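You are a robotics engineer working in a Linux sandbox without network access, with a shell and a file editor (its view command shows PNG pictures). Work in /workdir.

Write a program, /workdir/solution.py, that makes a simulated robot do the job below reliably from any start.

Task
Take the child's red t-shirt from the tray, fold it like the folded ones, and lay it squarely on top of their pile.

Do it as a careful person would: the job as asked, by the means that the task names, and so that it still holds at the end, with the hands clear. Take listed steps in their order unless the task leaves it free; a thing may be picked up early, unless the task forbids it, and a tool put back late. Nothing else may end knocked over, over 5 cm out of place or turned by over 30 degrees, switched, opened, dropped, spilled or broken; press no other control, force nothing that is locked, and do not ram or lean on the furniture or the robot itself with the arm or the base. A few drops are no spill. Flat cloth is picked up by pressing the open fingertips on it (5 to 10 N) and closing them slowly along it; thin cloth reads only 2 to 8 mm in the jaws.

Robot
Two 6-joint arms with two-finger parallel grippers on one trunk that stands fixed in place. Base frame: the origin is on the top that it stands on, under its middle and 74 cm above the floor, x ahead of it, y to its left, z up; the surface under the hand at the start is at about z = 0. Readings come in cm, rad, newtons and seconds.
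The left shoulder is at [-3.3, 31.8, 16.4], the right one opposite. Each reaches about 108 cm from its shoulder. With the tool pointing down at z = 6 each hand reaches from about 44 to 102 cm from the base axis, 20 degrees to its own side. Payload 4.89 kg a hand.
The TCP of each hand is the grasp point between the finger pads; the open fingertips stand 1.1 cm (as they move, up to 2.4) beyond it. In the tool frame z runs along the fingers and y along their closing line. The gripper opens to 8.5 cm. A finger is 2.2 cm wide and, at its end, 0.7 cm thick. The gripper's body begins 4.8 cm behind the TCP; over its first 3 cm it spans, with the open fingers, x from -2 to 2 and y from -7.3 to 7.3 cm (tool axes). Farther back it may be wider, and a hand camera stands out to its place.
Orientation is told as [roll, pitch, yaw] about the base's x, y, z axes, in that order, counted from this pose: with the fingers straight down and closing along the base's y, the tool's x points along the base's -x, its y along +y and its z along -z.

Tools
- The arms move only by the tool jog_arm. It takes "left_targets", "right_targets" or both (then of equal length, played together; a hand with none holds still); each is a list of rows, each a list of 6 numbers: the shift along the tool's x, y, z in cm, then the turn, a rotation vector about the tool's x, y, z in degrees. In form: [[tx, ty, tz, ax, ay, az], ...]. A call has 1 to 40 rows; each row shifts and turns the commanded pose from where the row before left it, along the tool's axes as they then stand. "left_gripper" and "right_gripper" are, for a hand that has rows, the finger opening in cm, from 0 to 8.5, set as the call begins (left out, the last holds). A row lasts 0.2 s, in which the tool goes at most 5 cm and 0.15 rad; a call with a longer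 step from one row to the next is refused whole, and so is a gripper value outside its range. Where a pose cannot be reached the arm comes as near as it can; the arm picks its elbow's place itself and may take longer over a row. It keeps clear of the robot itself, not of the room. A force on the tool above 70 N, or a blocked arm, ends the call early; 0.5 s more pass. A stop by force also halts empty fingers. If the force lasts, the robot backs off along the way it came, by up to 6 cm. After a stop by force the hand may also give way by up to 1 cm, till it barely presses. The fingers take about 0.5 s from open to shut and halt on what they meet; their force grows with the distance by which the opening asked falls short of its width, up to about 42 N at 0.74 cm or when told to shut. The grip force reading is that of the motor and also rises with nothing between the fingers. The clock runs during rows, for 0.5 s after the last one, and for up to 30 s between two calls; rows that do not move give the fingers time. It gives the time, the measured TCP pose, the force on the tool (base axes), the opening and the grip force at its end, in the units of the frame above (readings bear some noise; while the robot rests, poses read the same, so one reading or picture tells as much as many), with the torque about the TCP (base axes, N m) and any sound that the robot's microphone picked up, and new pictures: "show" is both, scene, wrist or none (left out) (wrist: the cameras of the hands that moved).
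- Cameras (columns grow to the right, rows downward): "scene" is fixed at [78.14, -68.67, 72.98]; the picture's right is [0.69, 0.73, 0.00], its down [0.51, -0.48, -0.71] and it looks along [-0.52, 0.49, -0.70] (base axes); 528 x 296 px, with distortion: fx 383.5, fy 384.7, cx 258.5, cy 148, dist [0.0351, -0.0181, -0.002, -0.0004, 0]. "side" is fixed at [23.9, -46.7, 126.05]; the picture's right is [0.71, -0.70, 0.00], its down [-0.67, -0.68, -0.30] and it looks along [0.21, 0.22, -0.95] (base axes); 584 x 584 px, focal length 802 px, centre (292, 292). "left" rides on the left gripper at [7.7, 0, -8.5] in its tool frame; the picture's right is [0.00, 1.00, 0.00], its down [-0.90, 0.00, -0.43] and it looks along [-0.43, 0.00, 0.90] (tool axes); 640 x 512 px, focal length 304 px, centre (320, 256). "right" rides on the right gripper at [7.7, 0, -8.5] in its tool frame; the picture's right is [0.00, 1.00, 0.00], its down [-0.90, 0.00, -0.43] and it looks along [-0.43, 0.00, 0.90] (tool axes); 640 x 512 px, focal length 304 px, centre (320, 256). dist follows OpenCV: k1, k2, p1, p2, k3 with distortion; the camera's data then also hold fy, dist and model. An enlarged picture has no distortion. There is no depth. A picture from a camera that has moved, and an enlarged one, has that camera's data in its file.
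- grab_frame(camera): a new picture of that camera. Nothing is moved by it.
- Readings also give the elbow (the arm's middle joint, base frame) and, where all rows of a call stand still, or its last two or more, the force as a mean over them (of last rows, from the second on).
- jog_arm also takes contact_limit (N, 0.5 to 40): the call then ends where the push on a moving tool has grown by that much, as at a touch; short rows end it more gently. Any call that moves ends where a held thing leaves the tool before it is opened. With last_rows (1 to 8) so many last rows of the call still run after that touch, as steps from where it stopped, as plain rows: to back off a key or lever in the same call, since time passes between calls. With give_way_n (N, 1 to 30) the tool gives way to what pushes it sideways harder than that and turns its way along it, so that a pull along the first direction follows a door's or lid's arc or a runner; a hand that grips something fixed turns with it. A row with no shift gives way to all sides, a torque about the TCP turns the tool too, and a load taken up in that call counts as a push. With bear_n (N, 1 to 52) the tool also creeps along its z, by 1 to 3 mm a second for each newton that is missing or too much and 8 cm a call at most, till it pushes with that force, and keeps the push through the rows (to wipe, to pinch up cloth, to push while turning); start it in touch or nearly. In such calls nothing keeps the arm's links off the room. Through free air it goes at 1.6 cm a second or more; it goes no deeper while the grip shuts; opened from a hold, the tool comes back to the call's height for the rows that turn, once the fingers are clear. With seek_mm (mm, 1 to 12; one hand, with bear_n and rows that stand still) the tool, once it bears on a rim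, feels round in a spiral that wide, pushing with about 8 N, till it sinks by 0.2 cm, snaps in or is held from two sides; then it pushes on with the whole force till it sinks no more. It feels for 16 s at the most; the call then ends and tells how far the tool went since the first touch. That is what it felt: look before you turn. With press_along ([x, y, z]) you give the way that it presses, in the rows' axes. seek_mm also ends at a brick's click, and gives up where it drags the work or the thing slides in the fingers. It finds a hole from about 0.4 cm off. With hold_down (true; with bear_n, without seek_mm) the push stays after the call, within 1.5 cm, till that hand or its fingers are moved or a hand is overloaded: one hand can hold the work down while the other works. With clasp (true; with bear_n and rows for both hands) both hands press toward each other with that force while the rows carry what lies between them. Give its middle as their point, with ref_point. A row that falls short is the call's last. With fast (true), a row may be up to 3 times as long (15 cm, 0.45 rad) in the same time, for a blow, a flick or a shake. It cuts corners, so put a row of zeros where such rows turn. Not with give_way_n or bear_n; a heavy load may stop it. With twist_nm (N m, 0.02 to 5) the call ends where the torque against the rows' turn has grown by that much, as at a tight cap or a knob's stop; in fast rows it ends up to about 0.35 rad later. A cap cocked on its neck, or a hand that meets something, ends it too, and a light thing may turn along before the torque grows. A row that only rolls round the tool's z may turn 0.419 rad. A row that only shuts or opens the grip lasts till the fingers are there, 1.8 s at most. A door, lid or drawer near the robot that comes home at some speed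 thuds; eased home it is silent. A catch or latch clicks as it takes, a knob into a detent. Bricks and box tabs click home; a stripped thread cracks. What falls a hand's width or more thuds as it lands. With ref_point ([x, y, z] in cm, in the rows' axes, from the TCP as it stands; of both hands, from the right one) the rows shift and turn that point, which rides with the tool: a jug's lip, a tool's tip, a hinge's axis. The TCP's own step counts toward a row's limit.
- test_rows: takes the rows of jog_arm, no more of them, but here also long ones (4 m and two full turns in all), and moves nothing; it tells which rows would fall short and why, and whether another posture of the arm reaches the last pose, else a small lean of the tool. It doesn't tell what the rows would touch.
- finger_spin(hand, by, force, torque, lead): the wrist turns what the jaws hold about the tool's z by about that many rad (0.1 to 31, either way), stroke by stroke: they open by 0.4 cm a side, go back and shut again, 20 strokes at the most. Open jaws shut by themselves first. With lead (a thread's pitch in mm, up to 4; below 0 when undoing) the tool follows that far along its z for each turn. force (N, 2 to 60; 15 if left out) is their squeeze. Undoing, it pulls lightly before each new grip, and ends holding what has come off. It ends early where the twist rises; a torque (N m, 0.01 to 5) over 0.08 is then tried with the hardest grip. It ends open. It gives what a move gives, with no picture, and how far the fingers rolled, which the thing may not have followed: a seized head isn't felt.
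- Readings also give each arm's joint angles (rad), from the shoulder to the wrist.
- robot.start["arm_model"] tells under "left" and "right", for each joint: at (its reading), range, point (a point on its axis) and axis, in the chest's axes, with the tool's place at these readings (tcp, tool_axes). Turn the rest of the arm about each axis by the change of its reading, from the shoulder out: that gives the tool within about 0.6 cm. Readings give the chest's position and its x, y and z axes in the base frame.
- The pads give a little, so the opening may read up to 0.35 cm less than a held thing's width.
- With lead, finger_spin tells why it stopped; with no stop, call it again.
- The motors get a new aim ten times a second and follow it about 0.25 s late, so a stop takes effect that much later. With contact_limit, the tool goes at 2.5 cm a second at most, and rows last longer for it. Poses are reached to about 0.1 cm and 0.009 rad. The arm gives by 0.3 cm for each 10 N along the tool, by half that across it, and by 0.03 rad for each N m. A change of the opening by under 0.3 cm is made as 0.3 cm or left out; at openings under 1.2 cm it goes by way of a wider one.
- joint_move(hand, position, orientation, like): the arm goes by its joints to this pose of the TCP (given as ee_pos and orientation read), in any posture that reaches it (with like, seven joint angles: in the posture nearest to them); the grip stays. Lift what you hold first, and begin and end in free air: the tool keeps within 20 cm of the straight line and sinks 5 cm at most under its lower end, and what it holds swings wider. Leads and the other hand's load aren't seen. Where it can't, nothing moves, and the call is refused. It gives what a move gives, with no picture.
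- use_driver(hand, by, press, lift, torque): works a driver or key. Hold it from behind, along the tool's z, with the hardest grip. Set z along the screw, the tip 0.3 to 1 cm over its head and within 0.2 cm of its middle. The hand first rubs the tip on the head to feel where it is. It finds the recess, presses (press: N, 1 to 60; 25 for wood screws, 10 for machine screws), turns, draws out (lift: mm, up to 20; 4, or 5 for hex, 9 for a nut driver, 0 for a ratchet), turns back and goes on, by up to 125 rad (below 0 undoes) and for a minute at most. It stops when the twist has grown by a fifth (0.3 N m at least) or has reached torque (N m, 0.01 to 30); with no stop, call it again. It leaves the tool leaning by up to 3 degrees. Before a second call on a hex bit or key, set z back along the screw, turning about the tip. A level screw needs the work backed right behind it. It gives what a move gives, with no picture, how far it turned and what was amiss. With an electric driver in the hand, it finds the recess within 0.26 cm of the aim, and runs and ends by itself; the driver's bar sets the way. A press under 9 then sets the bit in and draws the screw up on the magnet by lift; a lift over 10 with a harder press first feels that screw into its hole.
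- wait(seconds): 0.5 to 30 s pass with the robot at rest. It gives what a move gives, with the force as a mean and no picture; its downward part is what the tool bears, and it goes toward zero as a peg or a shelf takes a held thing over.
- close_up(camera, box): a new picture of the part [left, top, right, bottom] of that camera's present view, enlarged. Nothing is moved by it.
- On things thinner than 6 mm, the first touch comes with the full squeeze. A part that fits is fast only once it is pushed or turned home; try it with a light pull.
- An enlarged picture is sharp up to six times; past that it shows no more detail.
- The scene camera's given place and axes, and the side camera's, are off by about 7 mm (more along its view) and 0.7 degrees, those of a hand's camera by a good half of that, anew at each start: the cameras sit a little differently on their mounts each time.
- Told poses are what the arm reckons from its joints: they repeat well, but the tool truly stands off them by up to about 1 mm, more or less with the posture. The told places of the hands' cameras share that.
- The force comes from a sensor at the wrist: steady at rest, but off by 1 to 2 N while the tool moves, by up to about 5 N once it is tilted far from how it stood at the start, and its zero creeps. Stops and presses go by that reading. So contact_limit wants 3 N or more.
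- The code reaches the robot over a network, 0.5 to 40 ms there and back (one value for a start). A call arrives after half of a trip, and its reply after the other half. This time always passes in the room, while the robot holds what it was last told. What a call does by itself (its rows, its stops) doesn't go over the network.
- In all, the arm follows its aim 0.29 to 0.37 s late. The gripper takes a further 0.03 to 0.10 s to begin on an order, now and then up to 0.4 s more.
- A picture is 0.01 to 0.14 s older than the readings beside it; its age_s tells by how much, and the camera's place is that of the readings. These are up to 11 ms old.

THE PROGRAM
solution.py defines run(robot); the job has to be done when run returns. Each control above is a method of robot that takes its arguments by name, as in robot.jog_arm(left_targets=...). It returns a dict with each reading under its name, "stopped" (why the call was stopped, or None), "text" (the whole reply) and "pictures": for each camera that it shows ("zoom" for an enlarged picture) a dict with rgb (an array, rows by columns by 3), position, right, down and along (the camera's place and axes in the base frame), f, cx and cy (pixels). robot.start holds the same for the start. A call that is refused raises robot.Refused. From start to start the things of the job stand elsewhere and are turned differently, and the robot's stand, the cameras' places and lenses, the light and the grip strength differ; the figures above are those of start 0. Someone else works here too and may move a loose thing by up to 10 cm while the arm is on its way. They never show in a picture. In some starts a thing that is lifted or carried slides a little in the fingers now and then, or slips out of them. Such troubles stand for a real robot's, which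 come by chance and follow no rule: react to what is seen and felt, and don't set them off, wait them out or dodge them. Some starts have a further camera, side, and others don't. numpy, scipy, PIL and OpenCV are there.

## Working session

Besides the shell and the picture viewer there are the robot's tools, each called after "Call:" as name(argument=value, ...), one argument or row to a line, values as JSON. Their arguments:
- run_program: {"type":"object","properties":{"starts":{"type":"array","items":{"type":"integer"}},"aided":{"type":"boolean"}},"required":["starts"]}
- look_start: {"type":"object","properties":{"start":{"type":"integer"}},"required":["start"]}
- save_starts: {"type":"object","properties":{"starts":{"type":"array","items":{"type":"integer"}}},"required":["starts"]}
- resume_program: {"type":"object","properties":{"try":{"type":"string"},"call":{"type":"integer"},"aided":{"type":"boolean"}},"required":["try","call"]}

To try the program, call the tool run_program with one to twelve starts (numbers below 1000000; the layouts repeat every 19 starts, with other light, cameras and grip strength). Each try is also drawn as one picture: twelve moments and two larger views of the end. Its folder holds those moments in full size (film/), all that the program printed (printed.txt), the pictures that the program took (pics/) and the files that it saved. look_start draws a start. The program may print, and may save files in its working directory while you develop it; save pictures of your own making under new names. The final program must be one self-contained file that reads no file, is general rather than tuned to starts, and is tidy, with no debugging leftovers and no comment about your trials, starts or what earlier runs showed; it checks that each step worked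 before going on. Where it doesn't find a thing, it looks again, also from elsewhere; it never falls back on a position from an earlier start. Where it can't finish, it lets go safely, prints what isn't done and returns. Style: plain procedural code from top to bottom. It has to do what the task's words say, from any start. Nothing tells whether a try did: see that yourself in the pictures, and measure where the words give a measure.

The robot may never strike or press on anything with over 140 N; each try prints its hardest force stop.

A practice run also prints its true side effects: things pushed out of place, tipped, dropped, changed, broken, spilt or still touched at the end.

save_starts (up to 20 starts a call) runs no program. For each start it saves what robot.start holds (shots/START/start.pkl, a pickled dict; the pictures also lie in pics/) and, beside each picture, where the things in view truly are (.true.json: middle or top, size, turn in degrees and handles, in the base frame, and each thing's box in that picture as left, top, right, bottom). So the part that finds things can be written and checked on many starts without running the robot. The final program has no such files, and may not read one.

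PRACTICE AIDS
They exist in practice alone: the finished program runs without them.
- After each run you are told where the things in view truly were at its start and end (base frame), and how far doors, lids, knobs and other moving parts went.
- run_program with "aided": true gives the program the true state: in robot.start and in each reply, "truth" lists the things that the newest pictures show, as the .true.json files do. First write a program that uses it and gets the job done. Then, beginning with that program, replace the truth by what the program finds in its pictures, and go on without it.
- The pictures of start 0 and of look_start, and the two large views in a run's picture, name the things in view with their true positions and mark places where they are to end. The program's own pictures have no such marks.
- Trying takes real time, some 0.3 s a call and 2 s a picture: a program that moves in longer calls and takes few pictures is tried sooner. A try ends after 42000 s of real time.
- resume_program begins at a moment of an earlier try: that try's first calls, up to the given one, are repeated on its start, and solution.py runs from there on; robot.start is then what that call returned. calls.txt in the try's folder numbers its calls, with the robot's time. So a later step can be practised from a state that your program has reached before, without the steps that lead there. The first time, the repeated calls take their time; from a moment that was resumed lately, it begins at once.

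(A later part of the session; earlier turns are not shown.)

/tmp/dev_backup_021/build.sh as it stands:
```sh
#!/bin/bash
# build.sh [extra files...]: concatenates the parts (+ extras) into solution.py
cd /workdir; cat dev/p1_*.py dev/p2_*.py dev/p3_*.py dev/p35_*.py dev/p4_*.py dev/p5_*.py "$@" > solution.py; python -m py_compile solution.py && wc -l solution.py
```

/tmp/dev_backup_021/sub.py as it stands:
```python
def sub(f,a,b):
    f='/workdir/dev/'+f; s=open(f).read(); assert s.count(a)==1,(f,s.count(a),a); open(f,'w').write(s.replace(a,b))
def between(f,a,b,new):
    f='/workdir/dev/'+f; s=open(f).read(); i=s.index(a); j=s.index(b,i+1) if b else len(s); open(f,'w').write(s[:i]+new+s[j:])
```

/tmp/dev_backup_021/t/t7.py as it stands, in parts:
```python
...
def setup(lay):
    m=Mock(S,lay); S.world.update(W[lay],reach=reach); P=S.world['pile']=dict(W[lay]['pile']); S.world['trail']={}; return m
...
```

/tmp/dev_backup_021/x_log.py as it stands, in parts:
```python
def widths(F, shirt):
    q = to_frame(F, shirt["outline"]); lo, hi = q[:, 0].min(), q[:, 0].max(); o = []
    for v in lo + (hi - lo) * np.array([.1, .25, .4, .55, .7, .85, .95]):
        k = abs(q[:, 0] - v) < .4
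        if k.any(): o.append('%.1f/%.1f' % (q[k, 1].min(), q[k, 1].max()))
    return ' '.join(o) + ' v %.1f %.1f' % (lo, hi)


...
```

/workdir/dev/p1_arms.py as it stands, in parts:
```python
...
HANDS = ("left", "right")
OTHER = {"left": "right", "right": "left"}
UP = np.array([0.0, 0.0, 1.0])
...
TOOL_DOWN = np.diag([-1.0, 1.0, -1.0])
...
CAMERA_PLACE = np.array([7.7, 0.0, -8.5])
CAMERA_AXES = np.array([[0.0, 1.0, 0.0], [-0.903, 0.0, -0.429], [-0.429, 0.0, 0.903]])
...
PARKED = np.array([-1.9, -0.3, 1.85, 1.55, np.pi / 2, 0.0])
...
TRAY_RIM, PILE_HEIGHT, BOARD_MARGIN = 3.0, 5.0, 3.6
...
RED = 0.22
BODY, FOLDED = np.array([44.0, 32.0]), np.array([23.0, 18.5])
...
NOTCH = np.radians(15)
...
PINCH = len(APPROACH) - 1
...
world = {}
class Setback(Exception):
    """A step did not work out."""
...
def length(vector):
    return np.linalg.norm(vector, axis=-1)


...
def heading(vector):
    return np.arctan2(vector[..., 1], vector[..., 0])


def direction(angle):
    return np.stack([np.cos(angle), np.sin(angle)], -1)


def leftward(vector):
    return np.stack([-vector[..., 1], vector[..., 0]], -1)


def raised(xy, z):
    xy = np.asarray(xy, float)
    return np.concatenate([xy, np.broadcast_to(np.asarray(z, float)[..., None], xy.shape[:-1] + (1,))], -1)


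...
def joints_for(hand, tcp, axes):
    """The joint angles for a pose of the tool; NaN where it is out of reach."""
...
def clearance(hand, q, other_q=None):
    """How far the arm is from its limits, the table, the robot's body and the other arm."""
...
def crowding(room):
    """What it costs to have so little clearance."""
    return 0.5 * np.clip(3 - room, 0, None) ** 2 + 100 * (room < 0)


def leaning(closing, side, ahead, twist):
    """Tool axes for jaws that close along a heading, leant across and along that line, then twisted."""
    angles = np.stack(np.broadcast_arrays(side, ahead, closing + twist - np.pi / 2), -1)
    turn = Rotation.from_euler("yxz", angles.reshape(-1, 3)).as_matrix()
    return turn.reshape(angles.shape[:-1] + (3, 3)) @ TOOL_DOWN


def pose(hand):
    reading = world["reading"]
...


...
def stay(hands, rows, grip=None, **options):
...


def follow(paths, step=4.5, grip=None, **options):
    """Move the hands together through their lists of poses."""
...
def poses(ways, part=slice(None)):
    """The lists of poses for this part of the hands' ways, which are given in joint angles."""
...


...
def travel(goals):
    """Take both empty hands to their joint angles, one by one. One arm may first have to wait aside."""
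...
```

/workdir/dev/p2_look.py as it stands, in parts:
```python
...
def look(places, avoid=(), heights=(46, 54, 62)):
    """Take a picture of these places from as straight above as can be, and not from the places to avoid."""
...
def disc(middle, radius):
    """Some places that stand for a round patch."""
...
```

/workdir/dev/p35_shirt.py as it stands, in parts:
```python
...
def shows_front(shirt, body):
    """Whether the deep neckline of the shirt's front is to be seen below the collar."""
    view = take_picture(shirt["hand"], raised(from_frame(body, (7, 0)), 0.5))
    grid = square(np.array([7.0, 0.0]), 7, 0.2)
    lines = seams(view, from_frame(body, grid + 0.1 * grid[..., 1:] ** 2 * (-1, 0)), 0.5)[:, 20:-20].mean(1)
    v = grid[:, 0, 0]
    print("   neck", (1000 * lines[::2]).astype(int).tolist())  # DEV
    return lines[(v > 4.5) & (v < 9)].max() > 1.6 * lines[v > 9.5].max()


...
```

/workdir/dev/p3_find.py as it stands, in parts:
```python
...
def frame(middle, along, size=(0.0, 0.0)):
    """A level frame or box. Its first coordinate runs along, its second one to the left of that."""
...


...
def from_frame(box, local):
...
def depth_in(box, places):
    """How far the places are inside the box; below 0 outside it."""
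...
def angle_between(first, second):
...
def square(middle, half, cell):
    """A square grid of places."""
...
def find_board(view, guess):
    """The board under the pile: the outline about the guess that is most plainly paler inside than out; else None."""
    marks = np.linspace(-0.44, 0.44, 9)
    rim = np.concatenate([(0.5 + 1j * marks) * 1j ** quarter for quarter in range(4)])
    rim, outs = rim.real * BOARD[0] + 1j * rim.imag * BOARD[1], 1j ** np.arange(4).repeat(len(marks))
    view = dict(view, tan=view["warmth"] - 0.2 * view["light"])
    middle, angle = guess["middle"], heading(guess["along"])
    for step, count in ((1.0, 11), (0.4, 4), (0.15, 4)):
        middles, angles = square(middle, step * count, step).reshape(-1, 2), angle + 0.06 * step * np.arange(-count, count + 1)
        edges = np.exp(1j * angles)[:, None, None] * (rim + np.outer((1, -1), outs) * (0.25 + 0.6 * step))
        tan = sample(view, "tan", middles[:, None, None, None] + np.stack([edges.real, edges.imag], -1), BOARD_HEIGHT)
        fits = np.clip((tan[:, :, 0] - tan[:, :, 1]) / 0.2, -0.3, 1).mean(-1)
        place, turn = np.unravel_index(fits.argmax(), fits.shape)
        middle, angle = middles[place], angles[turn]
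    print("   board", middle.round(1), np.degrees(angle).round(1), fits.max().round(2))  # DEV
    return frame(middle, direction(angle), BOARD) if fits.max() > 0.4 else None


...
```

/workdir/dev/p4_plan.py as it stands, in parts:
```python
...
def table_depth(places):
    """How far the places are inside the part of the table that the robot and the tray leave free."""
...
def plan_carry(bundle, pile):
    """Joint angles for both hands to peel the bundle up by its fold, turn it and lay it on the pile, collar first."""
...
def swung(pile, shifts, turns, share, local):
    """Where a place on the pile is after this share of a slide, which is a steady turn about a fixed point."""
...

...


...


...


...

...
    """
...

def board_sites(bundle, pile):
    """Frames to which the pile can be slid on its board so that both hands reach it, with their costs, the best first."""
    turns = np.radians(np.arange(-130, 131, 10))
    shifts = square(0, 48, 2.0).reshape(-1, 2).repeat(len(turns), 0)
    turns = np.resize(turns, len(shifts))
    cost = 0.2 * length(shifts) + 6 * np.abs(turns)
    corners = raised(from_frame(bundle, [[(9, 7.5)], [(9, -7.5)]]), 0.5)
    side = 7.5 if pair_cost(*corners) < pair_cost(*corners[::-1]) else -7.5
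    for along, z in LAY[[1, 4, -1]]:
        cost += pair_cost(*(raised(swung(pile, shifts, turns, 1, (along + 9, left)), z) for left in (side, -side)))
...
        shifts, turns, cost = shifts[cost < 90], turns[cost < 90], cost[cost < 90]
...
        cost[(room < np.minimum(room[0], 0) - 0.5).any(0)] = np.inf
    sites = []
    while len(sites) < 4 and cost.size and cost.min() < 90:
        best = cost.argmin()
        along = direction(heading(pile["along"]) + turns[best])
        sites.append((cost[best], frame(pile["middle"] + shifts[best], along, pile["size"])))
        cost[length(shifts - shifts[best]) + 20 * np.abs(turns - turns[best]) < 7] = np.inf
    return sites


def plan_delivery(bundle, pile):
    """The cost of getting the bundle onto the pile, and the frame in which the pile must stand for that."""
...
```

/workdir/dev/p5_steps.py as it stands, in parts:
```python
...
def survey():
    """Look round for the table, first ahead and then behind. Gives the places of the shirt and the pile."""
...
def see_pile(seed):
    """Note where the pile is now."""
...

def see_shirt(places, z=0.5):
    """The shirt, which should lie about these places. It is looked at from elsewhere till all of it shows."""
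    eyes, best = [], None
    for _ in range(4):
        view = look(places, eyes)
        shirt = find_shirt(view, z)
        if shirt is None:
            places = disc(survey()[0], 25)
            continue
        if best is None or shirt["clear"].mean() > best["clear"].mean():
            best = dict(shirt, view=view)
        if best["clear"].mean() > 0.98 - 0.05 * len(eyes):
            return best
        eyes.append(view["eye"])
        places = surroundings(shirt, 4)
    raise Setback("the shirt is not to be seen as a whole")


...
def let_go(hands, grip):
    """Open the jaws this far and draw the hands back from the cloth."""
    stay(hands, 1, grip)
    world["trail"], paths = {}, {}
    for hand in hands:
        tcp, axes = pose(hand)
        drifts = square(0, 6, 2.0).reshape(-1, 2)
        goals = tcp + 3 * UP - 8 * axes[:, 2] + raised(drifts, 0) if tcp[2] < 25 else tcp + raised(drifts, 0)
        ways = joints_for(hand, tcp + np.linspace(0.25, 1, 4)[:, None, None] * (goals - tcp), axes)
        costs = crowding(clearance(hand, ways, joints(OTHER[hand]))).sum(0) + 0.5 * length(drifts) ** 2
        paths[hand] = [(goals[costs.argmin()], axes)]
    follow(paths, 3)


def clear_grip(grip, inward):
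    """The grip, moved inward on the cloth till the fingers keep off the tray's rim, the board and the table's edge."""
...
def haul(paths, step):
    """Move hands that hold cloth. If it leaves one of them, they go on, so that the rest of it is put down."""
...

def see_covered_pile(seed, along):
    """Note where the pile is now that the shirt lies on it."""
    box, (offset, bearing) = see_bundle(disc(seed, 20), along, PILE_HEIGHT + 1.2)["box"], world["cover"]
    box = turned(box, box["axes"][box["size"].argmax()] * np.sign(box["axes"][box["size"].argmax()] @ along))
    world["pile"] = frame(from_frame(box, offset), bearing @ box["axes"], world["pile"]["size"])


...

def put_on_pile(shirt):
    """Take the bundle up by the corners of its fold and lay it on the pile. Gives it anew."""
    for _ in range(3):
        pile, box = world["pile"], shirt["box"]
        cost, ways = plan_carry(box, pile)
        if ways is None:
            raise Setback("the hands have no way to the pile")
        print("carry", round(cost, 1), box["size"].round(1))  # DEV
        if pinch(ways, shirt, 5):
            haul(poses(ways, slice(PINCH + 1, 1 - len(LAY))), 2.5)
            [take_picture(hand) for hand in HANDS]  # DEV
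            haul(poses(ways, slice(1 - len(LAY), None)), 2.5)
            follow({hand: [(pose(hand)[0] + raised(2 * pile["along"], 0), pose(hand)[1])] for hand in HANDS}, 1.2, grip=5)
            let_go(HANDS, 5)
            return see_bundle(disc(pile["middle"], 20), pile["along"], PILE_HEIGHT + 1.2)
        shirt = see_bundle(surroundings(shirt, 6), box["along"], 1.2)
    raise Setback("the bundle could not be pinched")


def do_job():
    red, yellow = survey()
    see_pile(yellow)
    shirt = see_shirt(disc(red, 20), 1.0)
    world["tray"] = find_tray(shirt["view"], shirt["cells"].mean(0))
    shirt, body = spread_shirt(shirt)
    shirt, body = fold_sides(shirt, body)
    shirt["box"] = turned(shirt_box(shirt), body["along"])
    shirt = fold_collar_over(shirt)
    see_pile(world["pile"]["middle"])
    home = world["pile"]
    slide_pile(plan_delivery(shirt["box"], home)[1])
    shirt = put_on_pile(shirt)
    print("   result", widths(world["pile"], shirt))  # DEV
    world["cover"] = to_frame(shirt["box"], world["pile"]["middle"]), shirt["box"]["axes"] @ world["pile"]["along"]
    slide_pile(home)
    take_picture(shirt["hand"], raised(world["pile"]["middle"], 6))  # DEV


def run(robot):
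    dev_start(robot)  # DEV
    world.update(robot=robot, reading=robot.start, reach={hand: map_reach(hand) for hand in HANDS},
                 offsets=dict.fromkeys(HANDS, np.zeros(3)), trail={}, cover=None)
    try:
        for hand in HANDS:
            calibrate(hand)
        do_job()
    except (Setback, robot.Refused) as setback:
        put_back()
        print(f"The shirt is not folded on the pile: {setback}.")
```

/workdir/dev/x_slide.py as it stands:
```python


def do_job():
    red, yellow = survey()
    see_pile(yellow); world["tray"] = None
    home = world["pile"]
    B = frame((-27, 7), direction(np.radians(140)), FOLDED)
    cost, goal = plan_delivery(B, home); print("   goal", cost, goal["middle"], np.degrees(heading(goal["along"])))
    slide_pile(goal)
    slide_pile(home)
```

```bash
cd /workdir/dev; cat > /tmp/e1.py <<'EOF'
from sub import *
between('p4_plan.py','def slip_risk','def board_sites','''def trailed(board, corner, path):
    """The frames that the board goes through as this corner is dragged along a path; the far corner trails."""
    frames = [board]
    for place in path[1:]:
        along = direction(heading(place - from_frame(frames[-1], -corner)) - heading(corner))
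        frames.append(frame(place - corner @ [along, leftward(along)], along, BOARD))
    return frames


def misfit(first, second):
    """About how far apart the same points of two boards are."""
    return np.hypot(length(first["middle"] - second["middle"]), 14 * angle_between(first, second))


def board_room(places, bundle):
    """How far the places are from the table's edge, the robot and the tray, and from the bundle if that is there."""
    return np.minimum(table_depth(places), -depth_in(bundle, places) - 3 if bundle else np.inf)


def plan_drag(board, goal, bundle, misses):
    """Joint angles for one hand to drag a corner of the board toward the goal, and the frames that it goes through.

    The shut fingers lean outward, clear of the shirts, and press with their lower edge. Corners at
    which they have missed before are less welcome. Gives None if no stroke brings the board nearer.
    """
    shift, turn = goal["middle"] - board["middle"], angle_between(board, goal)
    shares = np.linspace(0, 1, int(length(shift) / 3 + abs(turn) / 0.16) + 3)
    flip, lean, bearing, lag = (grid.reshape(-1, 1) for grid in np.meshgrid(
        [1, -1], np.arange(2, 6) * NOTCH, np.arange(-5, 6) * NOTCH, [0, 0.5, 1]))
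    best = 0.4, None
    for corner in RIM[np.abs(RIM).min(1) > 0.49] * (BOARD - 2 * BOARD_INSET):
        path = swung(board, shift, turn, shares, corner)
        frames = trailed(board, corner, path)
        rooms = np.array([board_room(from_frame(each, RIM * BOARD), bundle) for each in frames])
        gains = misfit(board, goal) - np.array([misfit(each, goal) for each in frames])
        gains[np.cumsum((rooms < np.minimum(rooms[0], 0) - 1).any(1)) > 0] = 0
        gains *= 0.5 ** sum(length(miss - path[0]) < 5 for miss in misses)
        turns = np.unwrap([angle_between(board, each) for each in frames])
        aside = bearing - lag * turns
        axes = leaning(heading(corner @ board["axes"]) + turns + aside + flip * np.pi / 2, flip * lean, 0, 0)
        tcp = raised(path, BOARD_HEIGHT) - FINGERTIP * axes[..., 2] + flip[..., None] * FINGER_WIDTH / 2 * axes[..., 0]
        tcp = np.concatenate([tcp[:, :1] + UP - np.outer((11, 7, 3.5, 0), (1, 1, 1)) * axes[:, :1, :, 2], tcp], 1)
        axes = np.concatenate([axes[:, :1].repeat(PINCH, 1), axes], 1)
        for hand in HANDS:
            q = joints_for(hand, tcp, axes)
            room = np.where(np.abs(np.diff(q, axis=1, prepend=q[:, :1])).max(-1) < 0.5, clearance(hand, q, PARKED), -1)
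            room = np.minimum.accumulate(room, 1)[:, PINCH:]
            doubts = 0.03 * crowding(room) + 0.3 * lag * np.abs(turns) + 0.1 * (lean - 0.7) ** 2
            doubts += 0.06 * np.maximum.accumulate(aside ** 2, 1) + 9 * np.cumsum(np.abs(aside) > 1.6, 1)
            scores = gains * np.clip(1 - doubts, 0, 1) * (room > 0.8)
            option, end = np.unravel_index(scores.argmax(), scores.shape)
            if scores.max() > best[0]:
                best = scores.max(), ({hand: q[option, :PINCH + end + 1]}, frames[:end + 1])
                note = hand, corner, "lean %d bearing %d lag %.1f flip %d share %.2f room %.1f" % (np.degrees(lean[option, 0]), np.degrees(bearing[option, 0]), lag[option, 0], flip[option, 0], shares[end], room[option, end])  # DEV
    print("      drag", *(note if best[1] else ()))  # DEV
    return best[1]


''')
sub('p4_plan.py','''    rim = square(0, 0.5, 0.125).reshape(-1, 2)
    for local in rim[np.abs(rim).max(1) > 0.49] * (pile["size"] + 2 * BOARD_MARGIN):
''','''    for local in RIM * (pile["size"] + 2 * BOARD_MARGIN):
''')
sub('p4_plan.py','''        swept = swung(pile, shifts, turns, np.linspace(0, 1, 9)[:, None], local)
        room = np.minimum(table_depth(swept), -depth_in(bundle, swept) - 3)
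''','''        room = board_room(swung(pile, shifts, turns, np.linspace(0, 1, 9)[:, None], local), bundle)
''')
sub('p1_arms.py','''FINGERTIP, OPEN_FINGERTIP = 2.4, 1.1
''','''FINGERTIP, FINGER_WIDTH = 2.4, 2.2
''')
sub('p1_arms.py','''BOARD, BOARD_HEIGHT = np.array([28.0, 24.0]), 0.8
''','''BOARD, BOARD_HEIGHT, BOARD_INSET = np.array([28.0, 24.0]), 0.8, 0.9
RIM = np.array([place for place in itertools.product(np.linspace(-0.5, 0.5, 9), repeat=2) if 0.5 in np.abs(place)])
''')
EOF
PYTHONPATH=. python /tmp/e1.py; ./build.sh x_log.py 2>&1 | tail -1; cd /workdir; dev/build.sh dev/x_log.py
cat > dev/t/t14.py <<'EOF'
from t7 import *
SITES={2:[(-20,4,-40)],3:[(-22,4,-45)],6:[(-22,2,-35)],7:[(-20,4,-40)],11:[(-24,2,-40)],13:[(-20,2,-45)],14:[(-20,2,-40)],16:[(-16,4,-25)]}
rng=np.random.default_rng(0)
def true_drag(board,frames):
    # quasi-static: four corner contacts, 1 N each + the press
    C=S.RIM[np.abs(S.RIM).min(1)>.49]*S.BOARD; cs=C*(S.BOARD-1.8)/S.BOARD
    k=np.argmax([S.length(S.from_frame(frames[-1],c)-S.from_frame(frames[0],c)) *0-np.abs(0) for c in cs])
    return frames[-1]
fmt=lambda F:'(%.0f,%.0f) %.0f'%(*F['middle'],np.degrees(S.heading(F['along'])))
for lay in map(int,sys.argv[1:]):
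    setup(lay); P=S.world['pile']
    for x,y,a in SITES[lay]:
        site=S.frame((x,y),S.direction(np.radians(a))); B=S.frame(S.from_frame(site,(-7,0)),-site['along'],S.FOLDED); t=time.time()
        c,G=S.plan_delivery(B,P)
        print(lay,fmt(P),a,fmt(G),'c%.0f'%c,round(time.time()-t),sep=' | ',flush=True)
        F=S.frame(P['middle'],P['along'],S.BOARD)
        for goal,ob in ((G,B),(P,None)):
            for k in range(8):
                if S.misfit(F,goal)<2.2: break
                r=S.plan_drag(F,goal,ob,[])
                if not r: break
                e=r[1][-1]; m=S.misfit(F,e); F=S.frame(e['middle']+rng.normal(size=2)*.04*m,S.direction(S.heading(e['along'])+rng.normal()*.003*m),S.BOARD)
                print('          ->',fmt(F),'misfit %.1f'%S.misfit(F,goal))
            print('  done misfit %.1f'%S.misfit(F,goal),'carry %.0f'%S.plan_carry(B,S.frame(F['middle'],F['along'],S.FOLDED))[0] if ob else '','t',round(time.time()-t))
EOF
cd dev/t; export OMP_NUM_THREADS=1; (python t14.py 2 3 6 7 > /tmp/a.txt 2>&1 &  python t14.py 11 13 14 16 > /tmp/b.txt 2>&1; wait); cat /tmp/a.txt /tmp/b.txt
```

```text
1479 solution.py
1506 solution.py
2 | (-18,50) 46 | -40 | (-48,30) 136 | c53 | 3
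      drag left [13.1 11.1] lean 29 bearing -59 lag 0.0 flip 1 share 0.57 room 0.9
          -> (-37,47) 110 misfit 21.2
      drag left [ 13.1 -11.1] lean 29 bearing 0 lag 0.0 flip 1 share 0.55 room 1.7
          -> (-43,38) 126 misfit 9.5
      drag left [13.1 11.1] lean 29 bearing 45 lag 0.0 flip 1 share 1.00 room 1.7
          -> (-47,33) 144 misfit 3.6
      drag left [-13.1 -11.1] lean 29 bearing -29 lag 0.0 flip 1 share 1.00 room 1.4
          -> (-48,30) 135 misfit 0.4
  done misfit 0.4 carry 27 t 5
      drag left [13.1 11.1] lean 29 bearing 74 lag 0.0 flip 1 share 0.26 room 1.0
          -> (-46,38) 104 misfit 33.4
      drag left [ 13.1 -11.1] lean 29 bearing 14 lag 0.5 flip 1 share 0.67 room 1.2
          -> (-27,46) 74 misfit 12.4
      drag left [13.1 11.1] lean 29 bearing 0 lag 0.0 flip 1 share 1.00 room 1.7
          -> (-18,50) 43 misfit 1.2
  done misfit 1.2  t 7
3 | (-13,51) 54 | -45 | (-49,29) 134 | c52 | 1
      drag left [ 13.1 -11.1] lean 29 bearing 74 lag 0.0 flip -1 share 0.67 room 1.0
          -> (-42,42) 100 misfit 17.3
      drag left [ 13.1 -11.1] lean 29 bearing 0 lag 0.0 flip 1 share 0.40 room 1.2
          -> (-47,38) 108 misfit 11.3
      drag left [13.1 11.1] lean 29 bearing 74 lag 0.0 flip 1 share 1.00 room 1.1
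          -> (-49,29) 137 misfit 1.0
  done misfit 1.0 carry 26 t 4
      drag left [-13.1 -11.1] lean 29 bearing -74 lag 0.0 flip -1 share 1.00 room 1.0
          -> (-30,33) 142 misfit 32.7
      drag left [13.1 11.1] lean 29 bearing 74 lag 0.0 flip 1 share 0.37 room 1.5
          -> (-27,42) 110 misfit 21.3
      drag left [ 13.1 -11.1] lean 29 bearing 29 lag 0.0 flip 1 share 0.77 room 1.7
          -> (-15,46) 84 misfit 8.8
      drag left [-13.1  11.1] lean 29 bearing 0 lag 0.0 flip 1 share 0.83 room 1.7
          -> (-14,52) 69 misfit 4.1
      drag left [ 13.1 -11.1] lean 29 bearing 45 lag 0.0 flip 1 share 0.75 room 1.3
          -> (-13,50) 62 misfit 2.0
  done misfit 2.0  t 6
6 | (-21,46) 27 | -35 | (-51,24) 137 | c48 | 1
      drag left [13.1 11.1] lean 29 bearing -29 lag 0.0 flip 1 share 0.50 room 1.5
          -> (-40,46) 99 misfit 26.1
      drag left [-13.1  11.1] lean 29 bearing 0 lag 0.0 flip 1 share 0.50 room 1.7
          -> (-43,36) 106 misfit 15.8
      drag left [13.1 11.1] lean 29 bearing 74 lag 0.0 flip 1 share 1.00 room 1.7
          -> (-52,26) 145 misfit 2.7
      drag left [-13.1 -11.1] lean 29 bearing 0 lag 0.0 flip 1 share 1.00 room 1.7
          -> (-52,24) 138 misfit 0.4
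  done misfit 0.4 carry 20 t 4
      drag left [13.1 11.1] lean 29 bearing 74 lag 0.0 flip 1 share 0.27 room 1.6
          -> (-49,34) 102 misfit 35.7
      drag left [-13.1  11.1] lean 29 bearing 0 lag 0.0 flip 1 share 0.75 room 1.7
          -> (-36,57) 97 misfit 24.5
      drag left [13.1 11.1] lean 29 bearing 0 lag 0.0 flip 1 share 0.93 room 1.7
          -> (-18,47) 46 misfit 5.9
      drag left [-13.1 -11.1] lean 29 bearing 0 lag 0.0 flip 1 share 1.00 room 1.7
          -> (-22,47) 32 misfit 1.5
  done misfit 1.5  t 6
7 | (-16,48) 47 | -40 | (-48,28) 137 | c52 | 1
      drag left [13.1 11.1] lean 29 bearing -59 lag 0.0 flip 1 share 0.54 room 1.0
          -> (-38,47) 110 misfit 22.1
      drag left [ 13.1 -11.1] lean 29 bearing 0 lag 0.0 flip 1 share 0.55 room 1.2
          -> (-44,37) 129 misfit 9.8
      drag left [13.1 11.1] lean 29 bearing 29 lag 0.0 flip 1 share 1.00 room 1.7
          -> (-49,31) 149 misfit 4.1
      drag left [-13.1 -11.1] lean 29 bearing -29 lag 0.0 flip 1 share 1.00 room 1.7
          -> (-48,28) 138 misfit 0.3
  done misfit 0.3 carry 25 t 4
      drag left [13.1 11.1] lean 29 bearing 74 lag 0.0 flip 1 share 0.29 room 0.9
          -> (-44,37) 102 misfit 33.1
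      drag left [ 13.1 -11.1] lean 29 bearing 14 lag 1.0 flip 1 share 0.72 room 0.9
          -> (-25,46) 74 misfit 11.1
      drag left [13.1 11.1] lean 29 bearing 0 lag 0.0 flip 1 share 1.00 room 1.7
          -> (-16,48) 49 misfit 0.5
  done misfit 0.5  t 6
11 | (-22,51) 30 | -40 | (-50,27) 140 | c51 | 1
      drag left [13.1 11.1] lean 29 bearing -45 lag 0.0 flip 1 share 0.54 room 1.7
          -> (-42,47) 101 misfit 23.7
      drag left [-13.1  11.1] lean 29 bearing 0 lag 0.0 flip 1 share 0.62 room 1.7
          -> (-44,34) 111 misfit 11.6
      drag left [13.1 11.1] lean 29 bearing 59 lag 0.0 flip 1 share 1.00 room 1.7
          -> (-49,27) 138 misfit 0.8
  done misfit 0.8 carry 23 t 4
      drag left [13.1 11.1] lean 29 bearing 74 lag 0.0 flip 1 share 0.24 room 1.7
          -> (-49,36) 109 misfit 36.4
      drag left [-13.1  11.1] lean 29 bearing 0 lag 0.0 flip 1 share 0.75 room 1.7
          -> (-40,62) 88 misfit 25.4
      drag left [13.1 11.1] lean 29 bearing 0 lag 0.0 flip 1 share 1.00 room 1.7
          -> (-23,50) 29 misfit 0.8
  done misfit 0.8  t 6
13 | (-15,48) 54 | -45 | (-45,28) 134 | c49 | 1
      drag left [13.1 11.1] lean 29 bearing -59 lag 0.0 flip 1 share 0.50 room 1.5
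          -> (-31,46) 104 misfit 24.4
      drag left [ 13.1 -11.1] lean 29 bearing 0 lag 0.0 flip 1 share 0.54 room 1.7
          -> (-39,37) 123 misfit 11.5
      drag left [13.1 11.1] lean 29 bearing 45 lag 0.0 flip 1 share 1.00 room 1.7
          -> (-45,31) 143 misfit 3.8
      drag left [-13.1 -11.1] lean 29 bearing -45 lag 0.0 flip 1 share 1.00 room 1.7
          -> (-45,28) 133 misfit 0.2
  done misfit 0.2 carry 24 t 4
      drag left [-13.1 -11.1] lean 29 bearing -59 lag 0.0 flip 1 share 1.00 room 1.7
          -> (-32,30) 140 misfit 32.0
      drag left [13.1 11.1] lean 29 bearing 74 lag 0.0 flip 1 share 0.42 room 0.9
          -> (-28,41) 104 misfit 19.1
      drag left [ 13.1 -11.1] lean 29 bearing 45 lag 0.0 flip 1 share 0.75 room 1.7
          -> (-17,43) 82 misfit 8.3
      drag left [13.1 11.1] lean 29 bearing 0 lag 0.0 flip 1 share 0.83 room 1.7
          -> (-13,47) 68 misfit 4.0
      drag left [-13.1 -11.1] lean 29 bearing -45 lag 0.0 flip 1 share 1.00 room 1.7
          -> (-16,48) 58 misfit 1.3
  done misfit 1.3  t 6
14 | (-19,48) 61 | -40 | (-47,28) 131 | c46 | 1
      drag left [ 13.1 -11.1] lean 29 bearing 59 lag 0.0 flip 1 share 0.67 room 0.8
          -> (-45,42) 105 misfit 15.4
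      drag left [-13.1  11.1] lean 29 bearing 0 lag 0.0 flip 1 share 0.78 room 1.7
          -> (-44,32) 117 misfit 5.8
      drag left [13.1 11.1] lean 29 bearing 29 lag 0.0 flip 1 share 1.00 room 1.5
          -> (-48,28) 132 misfit 0.3
  done misfit 0.3 carry 22 t 4
      drag left [-13.1 -11.1] lean 29 bearing -59 lag 0.0 flip 1 share 1.00 room 1.7
          -> (-34,31) 142 misfit 29.9
      drag left [13.1 11.1] lean 29 bearing 74 lag 0.0 flip 1 share 0.39 room 1.7
          -> (-31,40) 109 misfit 18.7
      drag left [ 13.1 -11.1] lean 29 bearing 45 lag 0.0 flip 1 share 0.92 room 1.7
          -> (-18,43) 86 misfit 8.0
      drag left [-13.1  11.1] lean 29 bearing 0 lag 0.0 flip 1 share 1.00 room 1.7
          -> (-20,50) 65 misfit 1.7
  done misfit 1.7  t 5
16 | (-22,50) 42 | -25 | (-46,28) 132 | c50 | 1
      drag left [13.1 11.1] lean 29 bearing -59 lag 0.0 flip 1 share 0.55 room 1.0
          -> (-37,46) 102 misfit 21.4
      drag left [ 13.1 -11.1] lean 29 bearing 0 lag 0.0 flip 1 share 0.55 room 1.3
          -> (-45,37) 116 misfit 9.9
      drag left [-13.1  11.1] lean 29 bearing 0 lag 0.0 flip 1 share 0.83 room 1.7
          -> (-44,29) 126 misfit 2.9
      drag left [13.1 11.1] lean 29 bearing 14 lag 0.0 flip 1 share 1.00 room 1.7
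          -> (-46,28) 132 misfit 0.3
  done misfit 0.3 carry 25 t 4
      drag left [-13.1  11.1] lean 29 bearing 0 lag 0.0 flip 1 share 0.64 room 1.7
          -> (-46,56) 122 misfit 31.5
      drag left [ 13.1 -11.1] lean 29 bearing 59 lag 0.0 flip 1 share 0.89 room 1.7
          -> (-24,51) 48 misfit 3.1
      drag left [13.1 11.1] lean 29 bearing 0 lag 0.0 flip 1 share 1.00 room 1.7
          -> (-22,50) 41 misfit 0.6
  done misfit 0.6  t 5
```

```bash
cd /workdir/dev; cat > /tmp/e1.py <<'EOF'
from sub import *
sub('p4_plan.py','np.arange(2, 6) * NOTCH, np.arange(-5, 6) * NOTCH, [0, 0.5, 1]','np.arange(2, 5) * NOTCH, np.arange(-5, 6) * NOTCH, [0, 0.5, 1]')
sub('p4_plan.py','np.outer((11, 7, 3.5, 0), (1, 1, 1))','np.outer((15, 10, 5, 0), (1, 1, 1))')
sub('p3_find.py','''    """The board under the pile: the outline about the guess that is most plainly paler inside than out; else None."""''','''    """The board under the pile: the outline about the guess that is most plainly paler inside than out, and how plainly."""''')
sub('p3_find.py','''    return frame(middle, direction(angle), BOARD) if fits.max() > 0.4 else None''','''    return fits.max(), frame(middle, direction(angle), BOARD)''')
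sub('p5_steps.py','''def see_shirt(places''','''def see_board(guesses):
    """Note where the pile's board is now. It should lie about one of these frames."""
    eyes = []
    for likely in guesses * 2:
        view = look(disc(likely["middle"], 21), eyes)
        fit, board = max((find_board(view, guess) for guess in guesses), key=lambda found: found[0])
        if fit > 0.42:
            world["board"] = board
            return
        eyes.append(view["eye"])
    raise Setback("the pile's board is not to be seen")


def see_shirt(places''')
between('p5_steps.py','def see_covered_pile','def put_on_pile','''def drag(ways):
    """Press the shut fingers on the board and take them along their way. Tells whether they met the board."""
    (hand, path), = poses(ways).items()
    travel({hand: ways[hand][0], OTHER[hand]: PARKED})
    follow({hand: path[1:PINCH]}, 4, 0)
    (tcp, axes), stroke = path[PINCH], path[PINCH + 1:]
    follow({hand: [(tcp - 0.6 * UP, axes)]}, contact_limit=4)
    stay([hand], 2, bear_n=BOARD_PRESS, press_along=(-axes[2]).tolist())
    rise = pose(hand)[0][2] - tcp[2]
    print("   press", hand, (pose(hand)[0] - tcp).round(2), world["reading"][hand + "_force"])  # DEV
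    if abs(rise) < 0.5:
        follow({hand: [(tcp + rise * UP, axes) for tcp, axes in stroke]}, 2, bear_n=BOARD_PRESS, press_along=(-axes[2]).tolist())
        print("   slid", (pose(hand)[0] - stroke[-1][0]).round(2), world["reading"][hand + "_force"])  # DEV
    let_go([hand], 0)
    return abs(rise) < 0.5


def slide_board(goal, bundle=None):
    """Drag the pile's board to the goal, stroke by stroke, keeping it off the bundle."""
    misses = []
    for _ in range(12):
        board = world["board"]
        print("   slide", (goal["middle"] - board["middle"]).round(1), np.degrees(angle_between(board, goal)).round(1))  # DEV
        stroke = misfit(board, goal) > 2.2 and plan_drag(board, goal, bundle, misses)
        if not stroke:
            break
        ways, frames, place = stroke
        see_board([frames[-1], frames[len(frames) // 2], board] if drag(ways) else [board])
        print("      expected", frames[-1]["middle"].round(1), np.degrees(heading(frames[-1]["along"])).round(1))  # DEV
        if misfit(world["board"], board) < 0.3 * misfit(frames[-1], board):
            misses.append(place)
    if misfit(world["board"], goal) > 4.5:
        raise Setback("the pile's board would not slide to its place")


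''')
sub('p4_plan.py','''({hand: q[option, :PINCH + end + 1]}, frames[:end + 1])''','''({hand: q[option, :PINCH + end + 1]}, frames[:end + 1], path[0])''')
sub('p4_plan.py','''    """Joint angles for one hand to drag a corner of the board toward the goal, and the frames that it goes through.
''','''    """Joint angles for a hand to drag a corner of the board toward the goal, the board's frames on the way, and the corner.
''')
sub('p1_arms.py','''BOARD, BOARD_HEIGHT, BOARD_INSET = np.array([28.0, 24.0]), 0.8, 0.9
''','''BOARD, BOARD_HEIGHT, BOARD_INSET, BOARD_PRESS = np.array([28.0, 24.0]), 0.8, 0.9, 15
''')
sub('p5_steps.py','''    follow(paths, 3)


def clear_grip''','''    haul(paths, 3)
    world["trail"] = {}


def clear_grip''')
sub('p5_steps.py','''    world["trail"], paths = {}, {}
''','''    world["trail"], paths = {hand: [] for hand in hands}, {}
''')
between('p5_steps.py','''    home = world["pile"]
    slide_pile''','def run','''    goal = plan_delivery(shirt["box"], world["pile"])[1]
    if goal is not world["pile"]:
        see_board([world["pile"]])
        world["home"] = world["board"]
        slide_board(goal, shirt["box"])
        see_pile(world["board"]["middle"])
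    shirt = put_on_pile(shirt)
    print("   result", widths(world["pile"], shirt))  # DEV
    if world["home"]:
        slide_board(world["home"])


''')
sub('p5_steps.py','trail={}, cover=None)','trail={}, home=None)')
sub('p35_shirt.py','return lines[(v > 4.5) & (v < 9)].max() > 1.6 * lines[v > 9.5].max()','return lines[(v > 6) & (v < 9)].max() > 1.6 * lines[v > 9.5].max()')
open('/workdir/dev/x_slide.py','w').write('''

def do_job():
    red, yellow = survey()
    see_pile(yellow); world["tray"] = None
    B = frame((-27, 7), direction(np.radians(140)), FOLDED)
    cost, goal = plan_delivery(B, world["pile"]); print("   goal", cost, goal["middle"], np.degrees(heading(goal["along"])))
    see_board([world["pile"]]); home = world["board"]
    slide_board(goal, B)
    see_pile(world["board"]["middle"])
    slide_board(home)
''')
EOF
PYTHONPATH=. python /tmp/e1.py; cd /workdir; dev/build.sh dev/x_log.py dev/x_slide.py
```

```text
1533 solution.py
```

Call:
run_program(
  starts=[515,516,519,520,524,526],
)

```text
start 515: the program ran to its end; ended at 233 s after 107 calls; force stops 0; side effects: none; picture: runs/034_start515/film.png
truly, at the start (base frame, cm): small red t-shirt middle [35.9, -2.0, 3.9], its own corners (two of the hem, then the upper outer ends) [[39.2, 1.2, 0.7], [35.5, -0.7, 0.5], [27.9, 1.0, 0.5], [43.6, -9.0, 0.5]], the middle of its top edge [32.4, -6.4, 1.1], 21% lying open; wash tray middle [36.0, -2.8, 1.6], turned 127.0 degrees
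truly, at the end (base frame, cm): small red t-shirt middle [35.9, -2.0, 3.9], its own corners (two of the hem, then the upper outer ends) [[39.2, 1.2, 0.7], [35.5, -0.7, 0.5], [27.9, 1.0, 0.5], [43.6, -9.0, 0.5]], the middle of its top edge [32.4, -6.4, 1.1], 21% lying open; folded t-shirt middle [-17.8, 49.3, 3.9], turned 136.0 degrees; folded t-shirt middle [-18.4, 50.0, 1.8], turned 133.0 degrees; linen board middle [-18.1, 49.8, 0.4], turned 135.0 degrees

start 516: the program ran to its end; ended at 214 s after 88 calls; force stops 0; side effects: none; picture: runs/034_start516/film.png
truly, at the start (base frame, cm): small red t-shirt middle [40.3, -1.0, 3.9], its own corners (two of the hem, then the upper outer ends) [[43.7, 2.1, 0.7], [40.0, 0.3, 0.5], [32.3, 2.1, 0.5], [47.8, -8.2, 0.5]], the middle of its top edge [36.8, -5.3, 1.1], 21% lying open; wash tray middle [40.3, -1.8, 1.6], turned 126.0 degrees
truly, at the end (base frame, cm): small red t-shirt middle [40.3, -1.0, 3.9], its own corners (two of the hem, then the upper outer ends) [[43.7, 2.1, 0.7], [40.0, 0.3, 0.5], [32.3, 2.1, 0.5], [47.8, -8.2, 0.5]], the middle of its top edge [36.8, -5.3, 1.1], 21% lying open; folded t-shirt middle [-12.2, 51.0, 3.9], turned 150.0 degrees; folded t-shirt middle [-12.6, 51.0, 1.8], turned 148.0 degrees; linen board middle [-12.6, 51.4, 0.4], turned 149.0 degrees

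start 519: the program ran to its end; ended at 279 s after 113 calls; force stops 0; side effects: none; picture: runs/034_start519/film.png
truly, at the start (base frame, cm): small red t-shirt middle [35.6, -1.0, 3.9], its own corners (two of the hem, then the upper outer ends) [[38.4, 2.6, 0.7], [35.0, 0.2, 0.5], [27.2, 0.9, 0.5], [44.1, -6.9, 0.5]], the middle of its top edge [32.7, -5.8, 1.1], 20% lying open; wash tray middle [35.7, -1.8, 1.6], turned 135.0 degrees
truly, at the end (base frame, cm): small red t-shirt middle [35.6, -1.0, 3.9], its own corners (two of the hem, then the upper outer ends) [[38.4, 2.6, 0.7], [35.0, 0.2, 0.5], [27.2, 0.9, 0.5], [44.1, -6.9, 0.5]], the middle of its top edge [32.7, -5.8, 1.1], 20% lying open; folded t-shirt middle [-23.4, 47.2, 3.9], turned 121.0 degrees; folded t-shirt middle [-23.7, 48.1, 1.8], turned 118.0 degrees; linen board middle [-23.5, 47.7, 0.4], turned 119.0 degrees

start 520: the program ran to its end; ended at 205 s after 90 calls; force stops 0; side effects: none; picture: runs/034_start520/film.png
truly, at the start (base frame, cm): small red t-shirt middle [37.9, 0.0, 3.9], its own corners (two of the hem, then the upper outer ends) [[40.3, 4.0, 0.7], [37.2, 1.1, 0.5], [29.4, 0.7, 0.5], [47.2, -4.7, 0.5]], the middle of its top edge [35.8, -5.1, 1.1], 21% lying open; wash tray middle [38.2, -0.7, 1.6], turned 142.0 degrees
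truly, at the end (base frame, cm): small red t-shirt middle [37.9, 0.0, 3.9], its own corners (two of the hem, then the upper outer ends) [[40.3, 4.0, 0.7], [37.2, 1.1, 0.5], [29.4, 0.7, 0.5], [47.2, -4.7, 0.5]], the middle of its top edge [35.8, -5.1, 1.1], 21% lying open; folded t-shirt middle [-18.3, 48.5, 3.9], turned 133.0 degrees; folded t-shirt middle [-19.0, 49.3, 1.8], turned 130.0 degrees; linen board middle [-18.6, 48.9, 0.4], turned 132.0 degrees

start 524: the program ran to its end; ended at 202 s after 80 calls; force stops 0; side effects: none; picture: runs/034_start524/film.png
truly, at the start (base frame, cm): small red t-shirt middle [31.3, 0.3, 3.9], its own corners (two of the hem, then the upper outer ends) [[34.9, 3.3, 0.7], [31.1, 1.6, 0.5], [23.5, 3.9, 0.5], [38.5, -7.2, 0.5]], the middle of its top edge [27.6, -3.7, 1.1], 20% lying open; wash tray middle [31.3, -0.4, 1.6], turned 122.0 degrees
truly, at the end (base frame, cm): small red t-shirt middle [31.3, 0.3, 3.9], its own corners (two of the hem, then the upper outer ends) [[34.9, 3.3, 0.7], [31.1, 1.6, 0.5], [23.5, 3.9, 0.5], [38.5, -7.2, 0.5]], the middle of its top edge [27.6, -3.7, 1.1], 20% lying open; folded t-shirt middle [-23.1, 50.9, 3.9], turned 122.0 degrees; folded t-shirt middle [-23.6, 51.9, 1.8], turned 120.0 degrees; linen board middle [-23.3, 51.4, 0.4], turned 121.0 degrees

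start 526: the program ran to its end; ended at 216 s after 97 calls; force stops 0; side effects: none; picture: runs/034_start526/film.png
truly, at the start (base frame, cm): small red t-shirt middle [37.1, -2.6, 3.9], its own corners (two of the hem, then the upper outer ends) [[40.7, 0.4, 0.7], [36.9, -1.3, 0.5], [29.3, 0.9, 0.5], [44.4, -10.0, 0.5]], the middle of its top edge [33.5, -6.7, 1.1], 21% lying open; wash tray middle [37.2, -3.4, 1.6], turned 123.0 degrees
truly, at the end (base frame, cm): small red t-shirt middle [37.1, -2.6, 3.9], its own corners (two of the hem, then the upper outer ends) [[40.7, 0.4, 0.7], [36.9, -1.3, 0.5], [29.3, 0.9, 0.5], [44.4, -10.0, 0.5]], the middle of its top edge [33.5, -6.7, 1.1], 21% lying open; folded t-shirt middle [-15.6, 47.7, 3.9], turned 146.0 degrees; folded t-shirt middle [-15.8, 47.7, 1.8], turned 143.0 degrees; linen board middle [-15.9, 48.0, 0.4], turned 144.0 degrees
```

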